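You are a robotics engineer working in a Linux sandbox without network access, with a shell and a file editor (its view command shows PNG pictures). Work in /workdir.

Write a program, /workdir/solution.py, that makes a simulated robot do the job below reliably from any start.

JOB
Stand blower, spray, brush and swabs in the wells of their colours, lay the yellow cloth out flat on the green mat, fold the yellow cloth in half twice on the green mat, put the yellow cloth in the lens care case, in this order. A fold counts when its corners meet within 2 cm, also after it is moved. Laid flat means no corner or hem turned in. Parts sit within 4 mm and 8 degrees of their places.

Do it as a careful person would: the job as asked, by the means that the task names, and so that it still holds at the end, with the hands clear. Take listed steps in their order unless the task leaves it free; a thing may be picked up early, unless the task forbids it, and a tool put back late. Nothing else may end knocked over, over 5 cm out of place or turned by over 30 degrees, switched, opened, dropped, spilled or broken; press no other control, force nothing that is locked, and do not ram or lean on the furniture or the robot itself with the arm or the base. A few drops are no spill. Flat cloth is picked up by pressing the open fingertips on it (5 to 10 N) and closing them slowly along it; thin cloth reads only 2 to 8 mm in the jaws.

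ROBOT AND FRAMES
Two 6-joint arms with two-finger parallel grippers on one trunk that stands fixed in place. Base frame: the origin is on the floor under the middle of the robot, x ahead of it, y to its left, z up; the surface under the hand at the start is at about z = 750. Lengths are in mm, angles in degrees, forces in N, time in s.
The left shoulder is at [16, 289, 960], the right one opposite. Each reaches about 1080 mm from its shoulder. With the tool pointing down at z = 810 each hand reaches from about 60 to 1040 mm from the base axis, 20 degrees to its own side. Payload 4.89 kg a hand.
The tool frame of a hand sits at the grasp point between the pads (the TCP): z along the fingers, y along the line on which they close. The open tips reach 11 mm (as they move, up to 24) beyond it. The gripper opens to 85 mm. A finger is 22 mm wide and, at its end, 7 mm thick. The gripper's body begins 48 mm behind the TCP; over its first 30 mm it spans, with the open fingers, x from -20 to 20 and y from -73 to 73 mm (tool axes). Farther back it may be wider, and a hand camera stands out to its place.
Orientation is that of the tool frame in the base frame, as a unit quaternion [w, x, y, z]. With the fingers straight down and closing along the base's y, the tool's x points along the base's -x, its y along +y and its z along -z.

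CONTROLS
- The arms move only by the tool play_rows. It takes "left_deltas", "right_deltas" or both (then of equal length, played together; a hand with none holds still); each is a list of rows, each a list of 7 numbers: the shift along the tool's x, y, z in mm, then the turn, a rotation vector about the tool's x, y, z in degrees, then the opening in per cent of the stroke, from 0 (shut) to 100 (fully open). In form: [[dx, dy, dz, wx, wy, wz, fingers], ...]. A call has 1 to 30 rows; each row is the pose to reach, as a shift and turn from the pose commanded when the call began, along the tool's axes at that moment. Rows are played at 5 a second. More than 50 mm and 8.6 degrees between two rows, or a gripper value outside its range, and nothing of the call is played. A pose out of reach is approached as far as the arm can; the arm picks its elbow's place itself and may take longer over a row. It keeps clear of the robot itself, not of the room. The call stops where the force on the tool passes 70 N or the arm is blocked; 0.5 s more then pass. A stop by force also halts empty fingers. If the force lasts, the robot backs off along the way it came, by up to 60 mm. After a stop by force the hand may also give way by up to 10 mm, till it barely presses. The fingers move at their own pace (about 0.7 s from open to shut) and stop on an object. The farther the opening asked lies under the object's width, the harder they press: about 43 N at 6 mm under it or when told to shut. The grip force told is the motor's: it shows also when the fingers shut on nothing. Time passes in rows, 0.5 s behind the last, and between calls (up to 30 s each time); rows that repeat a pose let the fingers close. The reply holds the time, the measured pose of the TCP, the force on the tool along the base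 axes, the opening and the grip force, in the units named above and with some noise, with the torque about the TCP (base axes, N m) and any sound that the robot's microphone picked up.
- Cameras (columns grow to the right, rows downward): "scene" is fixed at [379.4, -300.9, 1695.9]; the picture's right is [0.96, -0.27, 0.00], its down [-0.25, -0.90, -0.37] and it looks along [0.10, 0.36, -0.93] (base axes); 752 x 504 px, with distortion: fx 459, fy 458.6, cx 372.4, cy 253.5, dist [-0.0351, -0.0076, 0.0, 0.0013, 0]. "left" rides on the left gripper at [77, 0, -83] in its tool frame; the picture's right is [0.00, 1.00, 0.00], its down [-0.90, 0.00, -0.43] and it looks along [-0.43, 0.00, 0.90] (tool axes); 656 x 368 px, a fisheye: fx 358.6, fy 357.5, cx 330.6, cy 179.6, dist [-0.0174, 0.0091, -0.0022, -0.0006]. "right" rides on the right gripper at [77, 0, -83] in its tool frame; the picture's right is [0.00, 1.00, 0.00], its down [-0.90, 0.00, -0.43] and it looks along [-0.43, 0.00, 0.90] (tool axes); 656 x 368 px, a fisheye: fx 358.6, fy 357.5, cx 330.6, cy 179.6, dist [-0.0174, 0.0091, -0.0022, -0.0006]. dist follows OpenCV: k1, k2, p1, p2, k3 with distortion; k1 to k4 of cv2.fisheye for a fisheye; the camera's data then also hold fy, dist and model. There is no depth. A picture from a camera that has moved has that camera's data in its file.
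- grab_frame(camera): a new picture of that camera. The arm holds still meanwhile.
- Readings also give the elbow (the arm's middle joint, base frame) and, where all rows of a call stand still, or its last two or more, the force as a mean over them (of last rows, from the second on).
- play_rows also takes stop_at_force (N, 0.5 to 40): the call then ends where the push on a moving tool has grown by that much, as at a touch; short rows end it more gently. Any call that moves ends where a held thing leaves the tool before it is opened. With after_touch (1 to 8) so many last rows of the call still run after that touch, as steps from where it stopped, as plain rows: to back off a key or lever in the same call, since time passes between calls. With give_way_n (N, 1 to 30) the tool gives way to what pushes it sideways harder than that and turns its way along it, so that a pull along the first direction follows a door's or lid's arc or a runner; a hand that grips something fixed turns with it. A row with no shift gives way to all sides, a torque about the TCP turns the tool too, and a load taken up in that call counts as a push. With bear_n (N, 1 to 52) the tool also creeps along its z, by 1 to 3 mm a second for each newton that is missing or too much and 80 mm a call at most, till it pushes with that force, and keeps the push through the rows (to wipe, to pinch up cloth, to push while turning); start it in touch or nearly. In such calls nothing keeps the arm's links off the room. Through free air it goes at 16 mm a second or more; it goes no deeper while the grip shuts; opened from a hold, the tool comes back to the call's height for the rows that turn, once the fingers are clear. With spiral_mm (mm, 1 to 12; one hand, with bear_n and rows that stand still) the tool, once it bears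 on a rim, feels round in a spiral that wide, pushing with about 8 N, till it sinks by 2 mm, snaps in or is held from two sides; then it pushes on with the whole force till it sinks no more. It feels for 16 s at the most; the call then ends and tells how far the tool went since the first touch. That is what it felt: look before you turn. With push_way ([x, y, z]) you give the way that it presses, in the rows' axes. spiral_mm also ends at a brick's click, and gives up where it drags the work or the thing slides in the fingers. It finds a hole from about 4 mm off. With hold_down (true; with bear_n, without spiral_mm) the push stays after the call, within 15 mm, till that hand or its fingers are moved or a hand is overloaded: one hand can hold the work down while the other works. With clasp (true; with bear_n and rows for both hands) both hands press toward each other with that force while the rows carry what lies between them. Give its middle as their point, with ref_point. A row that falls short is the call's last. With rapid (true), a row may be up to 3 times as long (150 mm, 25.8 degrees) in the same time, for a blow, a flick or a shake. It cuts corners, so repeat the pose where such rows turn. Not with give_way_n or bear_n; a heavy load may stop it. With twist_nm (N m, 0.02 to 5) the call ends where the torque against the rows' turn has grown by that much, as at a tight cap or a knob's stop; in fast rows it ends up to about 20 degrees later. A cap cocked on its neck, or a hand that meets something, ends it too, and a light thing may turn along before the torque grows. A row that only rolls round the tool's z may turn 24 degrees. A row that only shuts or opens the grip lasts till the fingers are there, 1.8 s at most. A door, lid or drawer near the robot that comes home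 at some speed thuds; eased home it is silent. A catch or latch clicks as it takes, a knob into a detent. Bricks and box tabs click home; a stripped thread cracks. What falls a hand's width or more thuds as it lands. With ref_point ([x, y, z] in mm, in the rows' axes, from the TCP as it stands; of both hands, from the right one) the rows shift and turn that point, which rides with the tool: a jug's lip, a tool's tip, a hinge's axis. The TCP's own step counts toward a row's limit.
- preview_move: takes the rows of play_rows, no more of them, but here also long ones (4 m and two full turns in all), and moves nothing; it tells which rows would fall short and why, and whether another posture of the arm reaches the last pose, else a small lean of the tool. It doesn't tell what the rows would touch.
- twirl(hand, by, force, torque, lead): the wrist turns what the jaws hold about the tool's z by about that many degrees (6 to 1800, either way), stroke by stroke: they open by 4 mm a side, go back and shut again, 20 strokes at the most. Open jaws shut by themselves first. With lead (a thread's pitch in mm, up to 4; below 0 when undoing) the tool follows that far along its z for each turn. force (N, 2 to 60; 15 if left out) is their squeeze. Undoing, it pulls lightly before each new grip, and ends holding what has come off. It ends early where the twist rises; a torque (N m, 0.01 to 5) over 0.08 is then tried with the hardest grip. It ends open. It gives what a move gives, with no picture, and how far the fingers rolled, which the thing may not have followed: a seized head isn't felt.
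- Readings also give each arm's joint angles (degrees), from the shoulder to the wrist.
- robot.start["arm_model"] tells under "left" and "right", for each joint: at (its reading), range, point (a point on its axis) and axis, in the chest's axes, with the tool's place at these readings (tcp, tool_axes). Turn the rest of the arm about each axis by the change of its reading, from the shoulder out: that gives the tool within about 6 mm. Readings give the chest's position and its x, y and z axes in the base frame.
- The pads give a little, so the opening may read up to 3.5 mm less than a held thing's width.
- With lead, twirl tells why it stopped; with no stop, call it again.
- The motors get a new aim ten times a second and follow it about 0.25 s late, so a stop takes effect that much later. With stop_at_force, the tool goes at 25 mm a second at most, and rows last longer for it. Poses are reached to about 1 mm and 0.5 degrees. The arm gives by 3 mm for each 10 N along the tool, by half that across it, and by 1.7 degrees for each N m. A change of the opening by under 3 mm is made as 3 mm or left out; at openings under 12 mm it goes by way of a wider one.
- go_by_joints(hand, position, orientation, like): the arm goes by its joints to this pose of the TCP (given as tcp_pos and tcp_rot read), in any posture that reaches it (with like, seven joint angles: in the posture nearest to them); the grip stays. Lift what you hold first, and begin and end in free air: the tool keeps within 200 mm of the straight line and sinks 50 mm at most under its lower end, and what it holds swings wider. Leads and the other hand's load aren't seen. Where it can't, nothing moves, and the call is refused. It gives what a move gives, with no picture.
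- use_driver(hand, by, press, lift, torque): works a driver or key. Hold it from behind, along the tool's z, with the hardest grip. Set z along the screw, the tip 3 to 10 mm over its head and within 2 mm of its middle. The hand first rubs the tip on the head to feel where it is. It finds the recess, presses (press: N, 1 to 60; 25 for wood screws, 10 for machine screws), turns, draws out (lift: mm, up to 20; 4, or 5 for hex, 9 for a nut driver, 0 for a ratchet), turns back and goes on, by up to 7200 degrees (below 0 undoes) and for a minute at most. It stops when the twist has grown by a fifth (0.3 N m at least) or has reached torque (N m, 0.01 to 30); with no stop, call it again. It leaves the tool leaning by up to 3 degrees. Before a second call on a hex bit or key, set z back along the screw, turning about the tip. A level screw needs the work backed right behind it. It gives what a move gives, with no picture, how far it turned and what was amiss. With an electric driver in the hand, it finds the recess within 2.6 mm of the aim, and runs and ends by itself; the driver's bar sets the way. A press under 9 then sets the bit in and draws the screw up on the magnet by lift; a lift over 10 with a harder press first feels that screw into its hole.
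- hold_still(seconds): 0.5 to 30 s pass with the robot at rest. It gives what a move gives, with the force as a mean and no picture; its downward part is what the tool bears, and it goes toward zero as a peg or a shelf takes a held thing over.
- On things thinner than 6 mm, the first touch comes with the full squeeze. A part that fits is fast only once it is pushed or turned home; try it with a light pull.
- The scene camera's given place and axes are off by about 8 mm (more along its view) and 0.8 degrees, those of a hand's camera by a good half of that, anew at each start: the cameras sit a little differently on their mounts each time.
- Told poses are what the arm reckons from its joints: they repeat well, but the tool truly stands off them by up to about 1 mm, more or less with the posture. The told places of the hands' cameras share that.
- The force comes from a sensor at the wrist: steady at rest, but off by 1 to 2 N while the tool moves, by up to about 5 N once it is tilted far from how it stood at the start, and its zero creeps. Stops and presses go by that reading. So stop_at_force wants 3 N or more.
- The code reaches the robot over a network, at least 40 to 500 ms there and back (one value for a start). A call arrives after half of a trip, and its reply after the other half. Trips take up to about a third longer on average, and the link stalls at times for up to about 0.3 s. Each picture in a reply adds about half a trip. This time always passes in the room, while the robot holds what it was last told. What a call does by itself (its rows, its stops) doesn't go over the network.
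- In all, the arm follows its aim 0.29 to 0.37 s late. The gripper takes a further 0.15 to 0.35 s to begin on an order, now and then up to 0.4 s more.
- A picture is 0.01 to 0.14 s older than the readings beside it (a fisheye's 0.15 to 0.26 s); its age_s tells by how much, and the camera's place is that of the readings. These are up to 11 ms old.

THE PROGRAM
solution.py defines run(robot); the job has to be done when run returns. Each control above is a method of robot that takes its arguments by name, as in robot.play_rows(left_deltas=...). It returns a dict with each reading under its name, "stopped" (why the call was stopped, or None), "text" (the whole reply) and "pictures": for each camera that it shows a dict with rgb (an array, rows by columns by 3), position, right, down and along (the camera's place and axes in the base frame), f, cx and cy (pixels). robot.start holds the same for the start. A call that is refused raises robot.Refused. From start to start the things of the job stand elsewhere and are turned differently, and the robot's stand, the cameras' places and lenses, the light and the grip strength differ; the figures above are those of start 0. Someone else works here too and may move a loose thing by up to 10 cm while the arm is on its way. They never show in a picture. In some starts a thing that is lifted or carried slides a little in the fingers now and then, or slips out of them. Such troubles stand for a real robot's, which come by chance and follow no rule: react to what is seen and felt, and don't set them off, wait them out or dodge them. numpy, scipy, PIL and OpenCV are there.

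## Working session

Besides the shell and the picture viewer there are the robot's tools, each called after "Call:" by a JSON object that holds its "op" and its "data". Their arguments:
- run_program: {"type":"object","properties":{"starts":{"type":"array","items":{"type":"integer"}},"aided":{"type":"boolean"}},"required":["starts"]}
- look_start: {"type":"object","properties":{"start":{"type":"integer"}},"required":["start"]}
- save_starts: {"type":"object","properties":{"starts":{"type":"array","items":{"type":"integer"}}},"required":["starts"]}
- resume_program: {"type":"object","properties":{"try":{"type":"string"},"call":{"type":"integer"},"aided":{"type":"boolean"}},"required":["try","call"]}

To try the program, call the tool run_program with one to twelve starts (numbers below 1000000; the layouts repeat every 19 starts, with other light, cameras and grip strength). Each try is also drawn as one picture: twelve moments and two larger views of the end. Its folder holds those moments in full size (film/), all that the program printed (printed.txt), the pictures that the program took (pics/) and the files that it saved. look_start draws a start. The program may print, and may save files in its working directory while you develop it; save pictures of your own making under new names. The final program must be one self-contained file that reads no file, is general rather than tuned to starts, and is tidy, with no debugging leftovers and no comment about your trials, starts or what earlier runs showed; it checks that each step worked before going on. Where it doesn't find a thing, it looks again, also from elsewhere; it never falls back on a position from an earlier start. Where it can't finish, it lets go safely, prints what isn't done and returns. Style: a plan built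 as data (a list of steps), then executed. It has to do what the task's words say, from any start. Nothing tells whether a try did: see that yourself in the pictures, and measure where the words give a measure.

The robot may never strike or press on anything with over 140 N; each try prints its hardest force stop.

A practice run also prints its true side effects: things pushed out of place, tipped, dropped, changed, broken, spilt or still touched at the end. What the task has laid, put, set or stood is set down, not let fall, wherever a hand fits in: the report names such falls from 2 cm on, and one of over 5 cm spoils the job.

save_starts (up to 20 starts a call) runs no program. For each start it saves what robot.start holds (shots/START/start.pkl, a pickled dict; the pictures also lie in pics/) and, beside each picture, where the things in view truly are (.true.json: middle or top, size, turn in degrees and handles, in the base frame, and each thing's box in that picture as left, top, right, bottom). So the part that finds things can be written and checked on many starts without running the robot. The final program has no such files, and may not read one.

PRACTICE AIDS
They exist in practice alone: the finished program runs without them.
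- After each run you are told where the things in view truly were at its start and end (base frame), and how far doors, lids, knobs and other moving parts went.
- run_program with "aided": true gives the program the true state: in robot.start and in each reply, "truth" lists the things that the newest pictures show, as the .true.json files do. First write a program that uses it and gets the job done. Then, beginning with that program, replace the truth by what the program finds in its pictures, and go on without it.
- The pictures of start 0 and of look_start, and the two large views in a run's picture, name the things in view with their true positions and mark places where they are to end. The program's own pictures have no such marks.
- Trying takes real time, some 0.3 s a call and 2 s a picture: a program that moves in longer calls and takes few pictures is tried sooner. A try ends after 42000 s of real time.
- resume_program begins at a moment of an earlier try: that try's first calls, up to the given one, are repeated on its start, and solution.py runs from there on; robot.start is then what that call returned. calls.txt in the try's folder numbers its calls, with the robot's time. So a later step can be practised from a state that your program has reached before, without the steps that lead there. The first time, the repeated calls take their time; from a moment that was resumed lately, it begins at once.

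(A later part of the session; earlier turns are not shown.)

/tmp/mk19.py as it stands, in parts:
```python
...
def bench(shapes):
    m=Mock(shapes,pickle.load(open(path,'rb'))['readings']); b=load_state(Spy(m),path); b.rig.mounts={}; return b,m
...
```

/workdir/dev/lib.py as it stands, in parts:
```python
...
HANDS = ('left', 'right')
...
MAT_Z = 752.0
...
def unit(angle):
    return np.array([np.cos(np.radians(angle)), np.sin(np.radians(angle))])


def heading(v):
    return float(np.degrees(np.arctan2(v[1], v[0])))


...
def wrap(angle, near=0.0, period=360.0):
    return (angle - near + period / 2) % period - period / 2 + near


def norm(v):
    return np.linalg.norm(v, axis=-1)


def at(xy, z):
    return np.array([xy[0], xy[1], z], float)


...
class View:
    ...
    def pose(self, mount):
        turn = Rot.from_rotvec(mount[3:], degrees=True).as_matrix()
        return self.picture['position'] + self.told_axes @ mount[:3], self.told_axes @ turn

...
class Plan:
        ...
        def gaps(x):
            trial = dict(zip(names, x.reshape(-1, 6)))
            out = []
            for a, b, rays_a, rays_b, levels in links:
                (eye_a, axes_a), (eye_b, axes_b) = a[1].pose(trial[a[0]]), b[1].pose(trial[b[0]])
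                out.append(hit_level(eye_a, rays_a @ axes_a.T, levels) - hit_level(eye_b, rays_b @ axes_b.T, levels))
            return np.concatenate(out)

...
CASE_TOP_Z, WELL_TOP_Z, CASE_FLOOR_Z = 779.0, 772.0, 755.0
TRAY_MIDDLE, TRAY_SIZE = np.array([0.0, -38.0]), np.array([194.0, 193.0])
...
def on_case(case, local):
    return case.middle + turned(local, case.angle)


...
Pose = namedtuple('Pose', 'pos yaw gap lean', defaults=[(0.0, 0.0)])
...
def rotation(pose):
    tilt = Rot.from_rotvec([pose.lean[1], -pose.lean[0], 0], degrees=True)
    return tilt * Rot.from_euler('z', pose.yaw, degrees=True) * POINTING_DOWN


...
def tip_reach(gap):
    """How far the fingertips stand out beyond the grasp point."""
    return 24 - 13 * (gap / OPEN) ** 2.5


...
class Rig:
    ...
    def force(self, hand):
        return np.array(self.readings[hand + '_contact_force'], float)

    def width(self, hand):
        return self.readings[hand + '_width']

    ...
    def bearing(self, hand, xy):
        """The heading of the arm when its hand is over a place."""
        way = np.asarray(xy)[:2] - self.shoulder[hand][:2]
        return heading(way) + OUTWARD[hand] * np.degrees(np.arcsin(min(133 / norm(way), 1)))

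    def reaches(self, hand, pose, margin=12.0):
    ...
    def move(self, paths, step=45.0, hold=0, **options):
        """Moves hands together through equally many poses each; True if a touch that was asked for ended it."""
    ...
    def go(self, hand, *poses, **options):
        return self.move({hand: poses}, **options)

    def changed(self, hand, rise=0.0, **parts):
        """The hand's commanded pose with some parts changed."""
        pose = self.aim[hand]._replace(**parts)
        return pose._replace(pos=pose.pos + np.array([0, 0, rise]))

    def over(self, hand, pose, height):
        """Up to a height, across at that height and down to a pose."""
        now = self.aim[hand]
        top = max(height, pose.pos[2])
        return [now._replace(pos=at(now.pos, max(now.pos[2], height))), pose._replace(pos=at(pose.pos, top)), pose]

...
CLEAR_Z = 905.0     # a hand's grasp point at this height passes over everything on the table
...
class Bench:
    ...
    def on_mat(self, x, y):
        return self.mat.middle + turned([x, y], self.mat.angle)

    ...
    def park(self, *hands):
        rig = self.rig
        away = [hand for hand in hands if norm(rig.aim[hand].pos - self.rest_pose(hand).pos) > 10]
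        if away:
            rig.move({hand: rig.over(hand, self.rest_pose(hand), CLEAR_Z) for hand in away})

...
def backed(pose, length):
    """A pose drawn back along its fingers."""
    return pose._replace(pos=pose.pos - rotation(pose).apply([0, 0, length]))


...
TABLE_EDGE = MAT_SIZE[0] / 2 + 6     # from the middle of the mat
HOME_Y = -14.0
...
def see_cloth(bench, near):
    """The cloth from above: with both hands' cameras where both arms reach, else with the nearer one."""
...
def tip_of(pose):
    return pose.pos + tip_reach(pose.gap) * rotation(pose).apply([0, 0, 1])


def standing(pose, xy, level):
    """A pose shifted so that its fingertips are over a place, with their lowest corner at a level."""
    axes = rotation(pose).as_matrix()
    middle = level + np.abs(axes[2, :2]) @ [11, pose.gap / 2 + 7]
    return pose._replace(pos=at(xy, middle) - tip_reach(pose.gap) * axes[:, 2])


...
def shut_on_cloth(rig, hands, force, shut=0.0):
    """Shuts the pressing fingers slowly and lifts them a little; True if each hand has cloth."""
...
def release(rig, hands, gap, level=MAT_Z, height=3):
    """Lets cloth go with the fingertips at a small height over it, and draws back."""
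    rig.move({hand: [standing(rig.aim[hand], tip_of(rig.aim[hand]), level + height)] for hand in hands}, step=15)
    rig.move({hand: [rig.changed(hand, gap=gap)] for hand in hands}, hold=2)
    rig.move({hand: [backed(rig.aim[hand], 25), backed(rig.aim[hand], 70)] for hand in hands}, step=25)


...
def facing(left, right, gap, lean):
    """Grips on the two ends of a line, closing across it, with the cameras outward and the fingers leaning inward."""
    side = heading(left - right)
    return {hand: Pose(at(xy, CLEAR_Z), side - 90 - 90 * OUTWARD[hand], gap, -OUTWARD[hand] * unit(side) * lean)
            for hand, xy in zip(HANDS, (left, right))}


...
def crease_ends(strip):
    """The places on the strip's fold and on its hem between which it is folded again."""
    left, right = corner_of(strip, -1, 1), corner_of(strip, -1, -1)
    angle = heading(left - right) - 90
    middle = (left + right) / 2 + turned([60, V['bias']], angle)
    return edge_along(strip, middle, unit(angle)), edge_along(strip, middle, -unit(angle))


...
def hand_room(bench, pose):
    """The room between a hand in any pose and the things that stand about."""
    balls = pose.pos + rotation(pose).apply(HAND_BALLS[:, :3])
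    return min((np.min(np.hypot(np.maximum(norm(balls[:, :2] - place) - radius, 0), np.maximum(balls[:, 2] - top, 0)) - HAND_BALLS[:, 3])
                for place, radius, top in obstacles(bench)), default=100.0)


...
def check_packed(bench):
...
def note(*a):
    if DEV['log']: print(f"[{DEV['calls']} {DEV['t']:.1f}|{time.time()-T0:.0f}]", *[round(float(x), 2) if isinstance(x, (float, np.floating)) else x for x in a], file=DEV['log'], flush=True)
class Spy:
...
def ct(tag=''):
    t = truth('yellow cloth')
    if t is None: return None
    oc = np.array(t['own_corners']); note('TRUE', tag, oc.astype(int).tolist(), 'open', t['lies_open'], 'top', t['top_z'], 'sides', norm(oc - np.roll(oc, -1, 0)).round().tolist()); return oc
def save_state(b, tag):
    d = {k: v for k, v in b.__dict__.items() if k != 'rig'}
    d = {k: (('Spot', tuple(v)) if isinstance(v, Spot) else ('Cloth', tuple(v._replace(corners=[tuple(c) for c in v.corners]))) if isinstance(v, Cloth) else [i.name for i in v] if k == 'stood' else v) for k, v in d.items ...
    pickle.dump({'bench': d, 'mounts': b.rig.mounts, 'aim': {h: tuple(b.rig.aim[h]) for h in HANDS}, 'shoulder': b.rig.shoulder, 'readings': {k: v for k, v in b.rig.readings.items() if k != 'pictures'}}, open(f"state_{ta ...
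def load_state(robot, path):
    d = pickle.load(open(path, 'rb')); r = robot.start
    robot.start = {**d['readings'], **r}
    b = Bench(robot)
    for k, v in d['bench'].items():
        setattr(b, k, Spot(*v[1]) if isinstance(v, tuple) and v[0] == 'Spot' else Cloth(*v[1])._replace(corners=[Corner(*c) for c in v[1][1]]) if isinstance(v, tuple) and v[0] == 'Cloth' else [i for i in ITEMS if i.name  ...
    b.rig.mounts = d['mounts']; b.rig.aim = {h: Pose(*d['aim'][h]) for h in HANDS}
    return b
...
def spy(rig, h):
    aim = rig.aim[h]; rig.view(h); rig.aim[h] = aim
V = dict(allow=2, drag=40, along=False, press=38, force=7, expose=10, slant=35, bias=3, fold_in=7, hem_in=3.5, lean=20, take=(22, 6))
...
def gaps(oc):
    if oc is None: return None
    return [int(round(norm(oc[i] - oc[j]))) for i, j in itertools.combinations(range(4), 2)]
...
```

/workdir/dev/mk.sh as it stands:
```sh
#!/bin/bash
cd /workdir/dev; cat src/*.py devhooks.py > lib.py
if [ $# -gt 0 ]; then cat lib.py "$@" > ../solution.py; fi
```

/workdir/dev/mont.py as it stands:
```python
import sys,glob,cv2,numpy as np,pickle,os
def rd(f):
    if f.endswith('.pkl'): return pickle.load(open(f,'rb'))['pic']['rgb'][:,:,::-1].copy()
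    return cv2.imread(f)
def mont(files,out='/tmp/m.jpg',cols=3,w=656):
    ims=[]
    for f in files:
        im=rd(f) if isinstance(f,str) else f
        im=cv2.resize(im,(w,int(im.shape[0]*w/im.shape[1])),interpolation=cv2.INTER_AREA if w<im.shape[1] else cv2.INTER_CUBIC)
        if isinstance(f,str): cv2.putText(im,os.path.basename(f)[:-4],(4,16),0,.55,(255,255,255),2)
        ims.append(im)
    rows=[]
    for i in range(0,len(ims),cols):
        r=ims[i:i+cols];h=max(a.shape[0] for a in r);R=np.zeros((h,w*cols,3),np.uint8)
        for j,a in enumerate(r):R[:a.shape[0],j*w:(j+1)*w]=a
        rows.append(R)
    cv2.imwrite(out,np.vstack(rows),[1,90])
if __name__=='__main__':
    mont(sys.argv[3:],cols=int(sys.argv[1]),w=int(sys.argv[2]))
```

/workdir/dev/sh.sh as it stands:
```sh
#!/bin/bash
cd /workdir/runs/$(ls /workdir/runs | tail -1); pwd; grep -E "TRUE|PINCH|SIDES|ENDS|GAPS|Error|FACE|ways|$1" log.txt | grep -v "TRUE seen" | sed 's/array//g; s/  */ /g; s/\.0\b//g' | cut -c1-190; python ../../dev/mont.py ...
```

View /tmp/m.jpg

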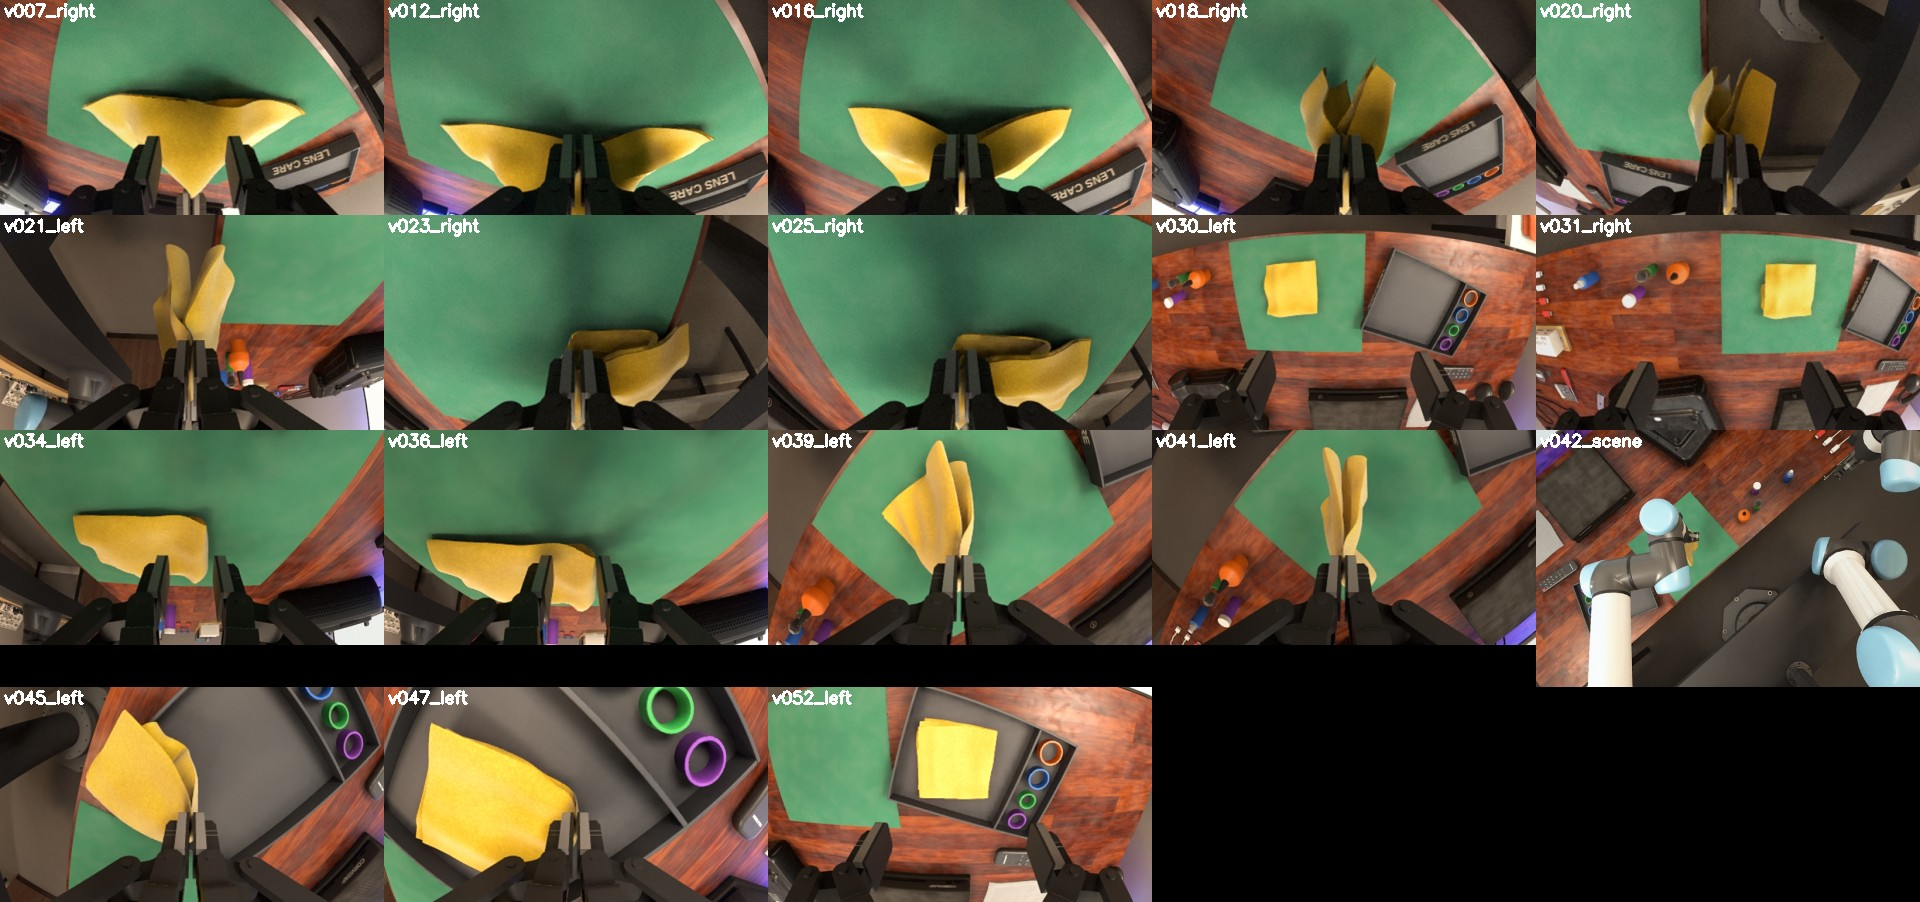

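```bash
cd /workdir/dev; cat src/30_motion.py; cat devhooks.py; cat /tmp/mk20.py
```

```text
# ---------------------------------------------------------------- the robot

OPEN = 85.0
POINTING_DOWN = Rot.from_matrix(np.diag([-1.0, 1.0, -1.0]))
CAMERA_BACK, CAMERA_UP = 77.0, 83.0
OUTWARD = {'left': 1.0, 'right': -1.0}

# yaw: heading from the camera to the fingers, which close across it; lean: where the fingertips point.
Pose = namedtuple('Pose', 'pos yaw gap lean', defaults=[(0.0, 0.0)])


class Slipped(Exception):
    """What a hand held has left it."""


class Blocked(Exception):
    """A move ended against something."""


def rotation(pose):
    tilt = Rot.from_rotvec([pose.lean[1], -pose.lean[0], 0], degrees=True)
    return tilt * Rot.from_euler('z', pose.yaw, degrees=True) * POINTING_DOWN


def between(a, b, share):
    return Pose(*(np.asarray(p, float) + (np.asarray(q, float) - p) * share for p, q in zip(a, b)))


def tip_reach(gap):
    """How far the fingertips stand out beyond the grasp point."""
    return 24 - 13 * (gap / OPEN) ** 2.5


def other(hand):
    return HANDS[1 - HANDS.index(hand)]


class Rig:
    """The two arms and three cameras, moved by poses in the base frame."""

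    def __init__(self, robot):
        self.robot = robot
        self.readings = dict(robot.start)
        self.mounts = {}
        chest = np.array(robot.start['chest position'])
        self.shoulder = {hand: chest + robot.start['arm_model'][hand]['point'][0] for hand in HANDS}
        self.aim = {hand: Pose(None, 0.0, min(self.width(hand), OPEN)) for hand in HANDS}
        for hand in HANDS:
            self.sync(hand)

    def pos(self, hand):
        return np.array(self.readings[hand + '_tcp_pos'], float)

    def force(self, hand):
        return np.array(self.readings[hand + '_contact_force'], float)

    def width(self, hand):
        return self.readings[hand + '_width']

    def sync(self, hand, pressing=0.0):
        """Takes the measured pose as the commanded one; a pressing arm has given way."""
        w, x, y, z = self.readings[hand + '_tcp_rot']
        turn = Rot.from_quat([x, y, z, w])
        axis = turn.apply([0, 0, 1])
        lean = axis[:2] / max(norm(axis[:2]), 1e-9) * np.degrees(np.arccos(np.clip(-axis[2], -1, 1)))
        level = rotation(Pose(None, 0.0, 0.0, lean))
        yaw = -np.degrees((level.inv() * turn).as_rotvec()[2])
        old = self.aim[hand]
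        self.aim[hand] = Pose(self.pos(hand) + 0.3 * pressing * axis, wrap(yaw, old.yaw), old.gap, lean)

    def bearing(self, hand, xy):
        """The heading of the arm when its hand is over a place."""
        way = np.asarray(xy)[:2] - self.shoulder[hand][:2]
        return heading(way) + OUTWARD[hand] * np.degrees(np.arcsin(min(133 / norm(way), 1)))

    def reaches(self, hand, pose, margin=12.0):
        axis = rotation(pose).apply([0, 0, 1])
        wrist = np.asarray(pose.pos) - 242 * axis
        bearing = self.bearing(hand, wrist)
        normal = at(unit(bearing + 90), 0)
        link = np.cross(axis, normal)
        knuckle = wrist - 100 * link / norm(link) - self.shoulder[hand]
        span = norm(knuckle - normal * (knuckle @ normal))
        return 150 < span < 817 - margin and abs(pose.yaw - bearing) < 165

    def yaws(self, hand, xy, yaw, period=180.0):
        """The equivalent yaws that the wrist can take over a place, the nearest to its present one first."""
        choices = wrap(yaw, 0, period) + period * np.arange(-4, 5)
        return sorted(choices[np.abs(choices - self.bearing(hand, xy)) < 160], key=lambda y: abs(y - self.aim[hand].yaw))

    def move(self, paths, step=45.0, hold=0, **options):
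        """Moves hands together through equally many poses each; True if a touch that was asked for ended it."""
        rows = {hand: [self.aim[hand]] for hand in paths}
        for leg in zip(*paths.values()):
            starts = [rows[hand][-1] for hand in paths]
            count = max(max(norm(np.asarray(b.pos) - a.pos) / step,
                            (abs(b.yaw - a.yaw) + norm(np.asarray(b.lean) - a.lean)) / 8.0, 1)
                        for a, b in zip(starts, leg))
            count = int(np.ceil(count))
            for hand, a, b in zip(paths, starts, leg):
                rows[hand] += [between(a, b, k / count) for k in range(1, count + 1)]
        rows = {hand: poses[1:] + poses[-1:] * hold for hand, poses in rows.items()}
        for _ in range(12):
            left = len(next(iter(rows.values())))
            if not left:
                return False
            size = int(np.ceil(left / np.ceil(left / 30)))
            played = self.play({hand: poses[:size] for hand, poses in rows.items()}, options)
            if played is None:
                return True
            rows = {hand: poses[played:] for hand, poses in rows.items()}
        raise Blocked('the move does not come to its end')

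    def deltas(self, rows):
        """Poses for each hand as the robot takes them."""
        deltas = {}
        for hand, poses in rows.items():
            start, back = self.aim[hand].pos, rotation(self.aim[hand]).inv()
            deltas[hand + '_deltas'] = [
                [*back.apply(pose.pos - start).tolist(), *(back * rotation(pose)).as_rotvec(degrees=True).tolist(),
                 float(np.clip(pose.gap / OPEN * 100, 0, 100))] for pose in poses]
        return deltas

    def play(self, rows, options):
        """Plays one call and tells how many of its rows are done; None after a touch that was asked for."""
        reply = self.robot.play_rows(**self.deltas(rows), **options)
        self.readings.update(reply)
        stopped = reply['stopped']
        for hand, poses in rows.items():
            self.aim[hand] = poses[-1]
            if stopped or 'bear_n' in options or norm(self.pos(hand) - poses[-1].pos) > 8:
                self.sync(hand, 0.0 if stopped else options.get('bear_n', 0.0))
        note('move', stopped, options, *[(hand, self.pos(hand), self.force(hand), self.width(hand)) for hand in rows])
        if not stopped:
            return len(poses)
        if 'left the tool' in stopped:
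            if all(self.pinches(hand) for hand in rows):    # only a fold of cloth has settled in the jaws
                return int(re.search(r'row (\d+)', stopped)[1]) - 1
            raise Slipped(stopped)
        if 'stop_at_force' in options or 'spiral_mm' in options:
            return None
        raise Blocked(stopped)

    def pinches(self, hand):
        """Whether jaws that are told to shut have something thin between them."""
        return self.aim[hand].gap < 7 and self.width(hand) > 0.3

    def go(self, hand, *poses, **options):
        return self.move({hand: poses}, **options)

    def changed(self, hand, rise=0.0, **parts):
        """The hand's commanded pose with some parts changed."""
        pose = self.aim[hand]._replace(**parts)
        return pose._replace(pos=pose.pos + np.array([0, 0, rise]))

    def over(self, hand, pose, height):
        """Up to a height, across at that height and down to a pose."""
        now = self.aim[hand]
        top = max(height, pose.pos[2])
        return [now._replace(pos=at(now.pos, max(now.pos[2], height))), pose._replace(pos=at(pose.pos, top)), pose]

    def settle(self, *hands):
        self.move({hand: [self.aim[hand]] for hand in hands}, hold=1)

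    def picture(self, camera):
        return self.robot.grab_frame(camera=camera)['pictures'][camera]

    def view(self, camera):
        """A new picture; a hand that takes one is at rest in free air, so its pose is read anew."""
        if camera in HANDS:
            self.sync(camera)
        return View(self.picture(camera), self.mounts.get(camera), self.width(camera) if camera in HANDS else OPEN)


def camera_over(xy, height, yaw, back=0.0):
    """The pose that has the hand's camera at a height, `back` short of a place."""
    return Pose(at(np.asarray(xy) + unit(yaw) * (CAMERA_BACK - back), height - CAMERA_UP), yaw, OPEN)


# ---- dev hooks
import os, pickle, time, traceback
np.set_printoptions(precision=2, suppress=True, linewidth=250, legacy='1.25')
T0 = time.time()
DEV = {'calls': 0, 't': 0, 'log': None, 'truth': None}
def note(*a):
    if DEV['log']: print(f"[{DEV['calls']} {DEV['t']:.1f}|{time.time()-T0:.0f}]", *[round(float(x), 2) if isinstance(x, (float, np.floating)) else x for x in a], file=DEV['log'], flush=True)
class Spy:
    def __init__(s, r): s.r = r; s.start = r.start; s.Refused = r.Refused; DEV['log'] = open('log.txt', 'w'); DEV['truth'] = r.start.get('truth')
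    def __getattr__(s, n):
        def f(**k):
            rep = getattr(s.r, n)(**k); DEV['calls'] += 1; DEV['t'] = rep.get('time_s', DEV['t'])
            if 'truth' in rep: DEV['truth'] = rep['truth']
            return rep
        return f
_view = Rig.view
def _spyview(s, camera):
    v = _view(s, camera); note('view', camera)
    pickle.dump({'pic': dict(v.picture), 'mount': s.mounts.get(camera), 'gap': s.width(camera) if camera in HANDS else 85., 'aim': {h: tuple(s.aim[h]) for h in HANDS}, 'truth': DEV['truth']}, open(f"v{DEV['calls']:03d}_{camera}.pkl", 'wb'))
    return v
Rig.view = _spyview
def truth(name, top=False):
    for t in DEV['truth'] or []:
        if t['name'] == name and ('top' in t) == top: return t
def ct(tag=''):
    t = truth('yellow cloth')
    if t is None: return None
    oc = np.array(t['own_corners']); note('TRUE', tag, oc.astype(int).tolist(), 'open', t['lies_open'], 'top', t['top_z'], 'sides', norm(oc - np.roll(oc, -1, 0)).round().tolist()); return oc
def save_state(b, tag):
    d = {k: v for k, v in b.__dict__.items() if k != 'rig'}
    d = {k: (('Spot', tuple(v)) if isinstance(v, Spot) else ('Cloth', tuple(v._replace(corners=[tuple(c) for c in v.corners]))) if isinstance(v, Cloth) else [i.name for i in v] if k == 'stood' else v) for k, v in d.items()}
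    pickle.dump({'bench': d, 'mounts': b.rig.mounts, 'aim': {h: tuple(b.rig.aim[h]) for h in HANDS}, 'shoulder': b.rig.shoulder, 'readings': {k: v for k, v in b.rig.readings.items() if k != 'pictures'}}, open(f"state_{tag}.pkl", 'wb')); note('STATE', tag)
def load_state(robot, path):
    d = pickle.load(open(path, 'rb')); r = robot.start
    robot.start = {**d['readings'], **r}
    b = Bench(robot)
    for k, v in d['bench'].items():
        setattr(b, k, Spot(*v[1]) if isinstance(v, tuple) and v[0] == 'Spot' else Cloth(*v[1])._replace(corners=[Corner(*c) for c in v[1][1]]) if isinstance(v, tuple) and v[0] == 'Cloth' else [i for i in ITEMS if i.name in v] if k == 'stood' else v)
    b.rig.mounts = d['mounts']; b.rig.aim = {h: Pose(*d['aim'][h]) for h in HANDS}
    return b
START = int(os.getcwd().split('start')[-1].split('_')[0]) if 'start' in os.getcwd() else -1
ROUNDS = 8
def note_cloth(c):
    oc = ct('seen')
    note('outline', 'area', c.area / CLOTH_SIDE**2, c.middle, c.size, c.angle, [(k.tip.astype(int).tolist(), int(k.angle), round(float(k.rise), 1), -1 if oc is None else int(norm(oc[:, :2] - k.tip).min())) for k in c.corners])
def spy(rig, h):
    aim = rig.aim[h]; rig.view(h); rig.aim[h] = aim
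V = dict(allow=2, drag=40, along=False, press=38, force=7, expose=10, slant=35, bias=3, fold_in=7, hem_in=3.5, lean=20, take=(22, 6))
def peek(b, tag):
    b.rig.view('scene'); return ct(tag)
def gaps(oc):
    if oc is None: return None
    return [int(round(norm(oc[i] - oc[j]))) for i, j in itertools.combinations(range(4), 2)]
def inspect(b, spots, tag, level=MAT_Z):
    """spots: hand -> (xy, yaw)"""
    rig = b.rig
    for h in HANDS:
        if h not in spots: b.park(h)
    for back, height in ((110, 150), (45, 170)):
        rig.move({h: rig.over(h, camera_over(xy, level + height, yaw, back), 850) for h, (xy, yaw) in spots.items()}, hold=2)
        for h in spots: rig.view(h); note('INSPECT', tag, h, xy_list(spots[h][0]))
def xy_list(p): return [round(float(x), 1) for x in p]
import sys; sys.argv=['x','171']; sys.path.insert(0,'/workdir/dev')
from mock import *
exec(open('/workdir/dev/e20.py').read(), lib.__dict__)
path='/workdir/runs/007_start64/state_room.pkl'
lib.locate_case=lambda bench,hand,view=None: bench.case
lib.find_case=lambda *a: None
lib.lens=lambda oc: [0,0,0,0]
m=Mock([box_corners([545,6],[128,246],35),box_corners([520,-4],[126,126],1)],pickle.load(open(path,'rb'))['readings']); b=load_state(Spy(m),path); b.rig.mounts={}
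m.shapes.append(box_corners(on_case(b.case,TRAY_MIDDLE),[126,126],b.case.angle)); m.shapes.append(m.shapes[-1])
V.update(tol=30, bias=0, lean=25, gap=40., fold_in=5, hem_in=6, rise=32, level=9)
see_cloth(b,np.array([545,6.])); print(lib.fold2(b)); lib.pack2(b); print(DEV['t'])
```

```bash
cd /workdir/dev; cat > e21.py <<'EOF'
def lens(oc): return np.sort(norm(oc - np.roll(oc, -1, 0))).round()
def press(rig, grips, force):
    touches = {hand: standing(grip, grip.pos, MAT_Z) for hand, grip in grips.items()}
    rig.move({hand: [backed(pose, 18), backed(pose, 6)] for hand, pose in touches.items()}, step=15, hold=1)
    rig.move({hand: [rig.aim[hand]] for hand in grips}, hold=5, bear_n=force)
def about_tips(pose, z, xy=None, **parts):
    tip = tip_of(pose); pose = pose._replace(**parts)
    return pose._replace(pos=at(tip if xy is None else xy, z) - tip_reach(pose.gap) * rotation(pose).apply([0, 0, 1]))
def nose_path(edge, way, roll, level, stations):
    return [standing(Pose(None, way + roll, 0.0), edge + unit(way) * ahead, level + rise) for ahead, rise in stations]
def lay_on_mat(b, hand):
    rig = b.rig
    path = nose_path(b.on_mat(-TABLE_EDGE, HOME_Y), b.mat.angle, -90, MAT_Z, ((-32, 195), (-32, 130), (36, 120), (91, 80), (151, 38), (220, 12)))
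    rig.go(hand, path[0], step=25, hold=2); spy(rig, hand); note('GAPS out', gaps(ct('out')), rig.width(hand))
    rig.go(hand, *path[1:4], step=14); spy(rig, hand); note('GAPS half', gaps(ct('half')))
    rig.go(hand, *path[4:], step=14, hold=1); spy(rig, hand); note('GAPS laid', gaps(ct('laid')), rig.force(hand))
    b.hold = tuple(standing(rig.aim[hand], tip_of(rig.aim[hand]), MAT_Z + 10))
    release(rig, [hand], 16, height=10)
    packet = see_cloth(b, b.on_mat(0, HOME_Y)); g = gaps(ct('fold2')); note('GAPS fold2', g, packet.size); save_state(b, 'packet')
    return max(g) < V['go']
def fold2(b):
    rig = b.rig; more = 11 * unit(V['lean'])[0]
    fold, hem = crease_ends(b.cloth); across = unit(heading(fold - hem)); note('ENDS', fold, hem)
    grips = facing(fold - across * (V['fold_in'] + more), hem + across * (V['hem_in'] + more), V['gap'], V['lean'])
    rig.move({h: rig.over(h, backed(standing(g, g.pos, MAT_Z), 70), CLEAR_Z) for h, g in grips.items()})
    press(rig, {'left': grips['left']}, 7); shut_on_cloth(rig, ['left'], 7); low = rig.aim['left']
    rise = V['rise']; back = 112 - np.sqrt(112 ** 2 - rise ** 2)
    rig.go('left', standing(low, tip_of(low)[:2] - across * back, MAT_Z + rise), step=10, hold=1)
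    if V['two']:
        press(rig, {'right': grips['right']}, 7)
        shut_on_cloth(rig, ['right'], 7); sides = lens(ct('pinched')); note('SIDES', sides)
        rig.move({h: [rig.changed(h, 105)] for h in HANDS}, step=15, hold=1); spy(rig, 'right'); spy(rig, 'left'); note('GAPS up', gaps(ct('up')))
        rig.go('right', rig.changed('right', gap=20.), hold=2)
        rig.go('right', backed(rig.aim['right'], 70), step=20); spy(rig, 'right'); note('GAPS let go', gaps(ct('let go')))
    b.park('right')
    rig.go('left', about_tips(rig.aim['left'], MAT_Z + 195, lean=(0., 0.)), step=15, hold=1); spy(rig, 'left'); note('GAPS hang', gaps(ct('hang')))
    return lay_on_mat(b, 'left')
def tray_path(bench, way, roll):
    return nose_path(on_case(bench.case, TRAY_MIDDLE), way, roll, CASE_FLOOR_Z, ((-150, 195), (-150, 160), (-100, 145), (-45, 100), (15, 45), (68, 14)))
def tray_way(bench, hand):
    options = []
    for way, roll in itertools.product(bench.case.angle + np.array([45, 135]), (-90, 90)):
        way = wrap(way + roll, bench.rig.bearing(hand, bench.case.middle)) - roll
        path = tray_path(bench, way, roll)
        if all(bench.rig.reaches(hand, pose) for pose in path):
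            room = min(hand_room(bench, pose) for pose in path)
            options.append((min(room, 20) - 10 * (roll > 0) - 0.02 * abs(way), way, roll))
    note('ways', np.round(options).tolist())
    return max(options)[1:]
def pack2(b):
    rig, hand = b.rig, 'left'; b.park('right'); hold = Pose(*b.hold); grip = about_tips(hold, tip_of(hold)[2], gap=28.)
    rig.go(hand, *rig.over(hand, backed(grip, 50), CLEAR_Z), hold=1); spy(rig, hand)
    rig.go(hand, grip, step=15, hold=1); spy(rig, hand)
    rig.go(hand, *[about_tips(hold, tip_of(hold)[2], gap=g) for g in (20, 13, 0)], hold=1); note('PINCH again', rig.width(hand), rig.force(hand))
    xy, inward = tip_of(hold)[:2], -unit(b.mat.angle)
    rig.go(hand, *[standing(hold, xy + inward * back, MAT_Z + rise) for back, rise in ((4, 35), (18, 70), (45, 115), (70, 195))], step=18, hold=1)
    spy(rig, hand); note('GAPS hang', gaps(ct('hang')), rig.width(hand))
    path = tray_path(b, *tray_way(b, hand)); b.busy = hand
    rig.go(hand, path[0], step=25, hold=2); rig.go(hand, *path[1:], step=14, hold=1); spy(rig, hand); note('GAPS laid', gaps(ct('laid')), rig.force(hand)); b.busy = None
    release(rig, [hand], 16, CASE_FLOOR_Z, 12); check_packed(b)
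def run(robot):
    b = load_state(Spy(robot), '/workdir/runs/025_start178/state_strip0.pkl')
    V.update(tol=30, bias=0, lean=25, gap=40., fold_in=5, hem_in=6, rise=60, two=True, go=24)
    try:
        if fold2(b): pack2(b)
    except Exception: note(traceback.format_exc()); print('exception')
EOF
./mk.sh e21.py; sed 's/e20/e21/; s/level=9/two=True,go=99/' /tmp/mk20.py | sed 's/^see_cloth/lib.gaps=lambda oc:[0]\nsee_cloth/' > /tmp/mk21.py; cd /tmp; python /tmp/mk21.py; tail -5 log.txt | cut -c1-200
```

```text
True
83.69999999999999tail: cannot open 'log.txt' for reading: No such file or directory
```

Call:
{"op": "resume_program", "data": {"try": "025_start178", "call": 101, "aided": true}}

```text
start 178: the program ran to its end; ended at 319 s after 47 calls; force stops 0; side effects: none; picture: runs/031_start178/film.png
truly, at the start (base frame, mm): lens care case middle [563.0, 177.0, 766.0], turned -19.0 degrees; orange air blower middle [471.0, -236.0, 799.0], turned 100.0 degrees; blue spray bottle middle [474.0, -469.0, 791.0], turned -47.0 degrees; green lens brush middle [466.0, -300.0, 794.0], turned 124.0 degrees; purple swab tube middle [518.0, -341.0, 787.0], turned -135.0 degrees; yellow cloth middle [618.0, -301.0, 767.0], its own corners [[630.0, -200.0, 751.0], [580.0, -280.0, 751.0], [547.0, -411.0, 751.0], [713.0, -287.0, 755.0]], 35% lying open; green mat top [544.0, 10.0, 752.0], turned -90.0 degrees; lens care case top [551.0, 142.0, 757.0], turned -19.0 degrees; lens cap middle [783.0, -433.0, 822.0], turned -78.0 degrees; focus ring middle [792.0, -431.0, 822.0], turned to 20.0 degrees (shut 0.0, open 120.0); console power button middle [824.0, 57.0, 788.0], slid to -0.0 (shut 0.0, open 2.0); tilt foot middle [826.0,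 -356.0, 857.0], turned -77.0 degrees; rubber foot middle [831.0, -222.0, 868.0], turned -78.0 degrees; rubber foot middle [880.0, -445.0, 868.0], turned -78.0 degrees; red video plug middle [526.0, -703.0, 756.0], turned 0.0 degrees; white power plug middle [483.0, -703.0, 755.0], turned 0.0 degrees
truly, at the end (base frame, mm): lens care case middle [562.0, 325.0, 765.0], turned -19.0 degrees; orange air blower middle [471.0, -236.0, 799.0], turned 100.0 degrees; blue spray bottle middle [474.0, -469.0, 791.0], turned -47.0 degrees; green lens brush middle [466.0, -300.0, 794.0], turned 124.0 degrees; purple swab tube middle [518.0, -341.0, 787.0], turned -135.0 degrees; yellow cloth middle [566.0, 272.0, 763.0], its own corners [[542.0, 192.0, 780.0], [499.0, 221.0, 758.0], [490.0, 242.0, 766.0], [507.0, 233.0, 766.0]], 31% lying open; green mat top [544.0, 10.0, 752.0], turned -90.0 degrees; lens care case top [550.0, 290.0, 756.0], turned -19.0 degrees; white power plug middle [441.0, -703.0, 755.0], turned 0.0 degrees; white power plug middle [483.0, -703.0, 755.0], turned 0.0 degrees; red video plug middle [526.0, -703.0, 756.0], turned 0.0 degrees; remote control middle [770.0, 450.0, 759.0], turned -6.0 degrees; red video plug middle [568.0, -703.0, 756.0], turned 0.0 degrees; console power button middle [824.0, 57.0, 788.0], slid to -0.0 (shut 0.0, open 2.0); white power lead middle [462.0, -831.0, 753.0]
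truly, parts that move: focus ring turns from 0 (shut) to 120 (open) degrees: 20 at the start, 20 to 20 on the way, 20 at the end; console power button slides from 0 (shut) to 2 (open) mm: -0 at the start, -0 to -0 on the way, -0 at the end
exception
```

```bash
cd /workdir; dev/sh.sh "TAUT" 4 480; tail -8 runs/031_start178/log.txt | cut -c1-200
```

```text
/workdir/runs/031_start178
[0 0|1] ENDS [591.03 39.61] [489.48 -31.64]
[5 232.7|76] PINCH [3.3] [2.6]
[10 247.2|294] PINCH [3.3] [3.3]
[10 247.2|294] TRUE pinched [[562, -106, 755], [565, -103, 753], [449, 66, 765], [451, 65, 765]] open 0.33 top 829 sides [5, 205, 2, 204]
[10 247.2|294] SIDES [ 2. 5. 204. 205.]
[13 249.5|341] TRUE up [[560, -71, 812], [565, -53, 801], [479, 26, 798], [484, 50, 809]] open 0.17 top 935 sides [22, 117, 27, 143]
[13 249.5|341] GAPS up [22, 127, 143, 117, 131, 27]
[16 252.9|388] TRUE let go [[522, -35, 798], [538, -23, 788], [498, 26, 789], [496, 26, 796]] open 0.14 top 935 sides [22, 63, 7, 66]
[16 252.9|388] GAPS let go [22, 66, 66, 63, 65, 7]
[19 258.3|450] TRUE hang [[532, -20, 806], [548, -8, 799], [535, 13, 795], [522, 20, 803]] open 0.13 top 958 sides [21, 25, 17, 41]
[19 258.3|450] GAPS hang [21, 35, 41, 25, 38, 17]
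[21 261.3|489] TRUE out [[361, -43, 805], [360, -24, 797], [339, -23, 795], [325, -31, 803]] open 0.12 top 958 sides [21, 21, 18, 38]
[21 261.3|489] GAPS out [21, 31, 38, 21, 36, 18] 2.6
[23 265.1|545] TRUE half [[387, -51, 751], [377, -32, 743], [361, -33, 748], [364, -43, 748]] open 0.21 top 843 sides [23, 17, 10, 25]
[23 265.1|545] GAPS half [23, 32, 25, 17, 18, 10]
[25 268.5|598] TRUE laid [[472, -46, 753], [464, -25, 753], [462, -31, 763], [464, -41, 761]] open 0.26 top 780 sides [22, 12, 10, 12]
[25 268.5|598] GAPS laid [22, 21, 12, 12, 18, 10] [-4.8 -0.6 7. ]
[31 277.9|653] TRUE fold2 [[475, -46, 753], [467, -25, 753], [464, -31, 763], [467, -40, 761]] open 0.27 top 780 sides [22, 12, 10, 13]
[31 277.9|653] GAPS fold2 [22, 21, 13, 12, 17, 10] [134.39 124.65]
[37 299|794] PINCH again 4 [ 0. -0.4 0.9]
[39 302.5|837] TRUE hang [[547, -80, 815], [558, -40, 799], [531, -15, 800], [531, -31, 815]] open 0.12 top 958 sides [44, 37, 22, 52]
[39 302.5|837] GAPS hang [44, 69, 52, 37, 33, 22] 3.3
[39 302.5|837] ways [[19, 26, -90], [9, 26, 90], [18, 116, -90], [5, -244, 90]]
[42 311.6|958] TRUE laid [[542, 192, 780], [499, 222, 758], [490, 243, 767], [508, 234, 766]] open 0.29 top 792 sides [57, 25, 20, 56]
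[42 311.6|958] GAPS laid [57, 74, 56, 25, 17, 20] [-1. -1.2 1.6]
[47 318.6|1021] TRUE tray [[542, 192, 780], [499, 221, 758], [490, 242, 766], [507, 233, 766]] open 0.31 top 792 sides [56, 24, 19, 56]
[47 318.6|1021] GAPS tray [56, 73, 56, 24, 16, 19] [154.19 164.38]
                 ~~~~~^^^
  File "solution.py", line 2300, in pack2
    release(rig, [hand], 16, CASE_FLOOR_Z, 12); check_packed(b)
                                                ~~~~~~~~~~~~^^^
  File "solution.py", line 2120, in check_packed
    raise Spoiled
<run_path>.Spoiled
```

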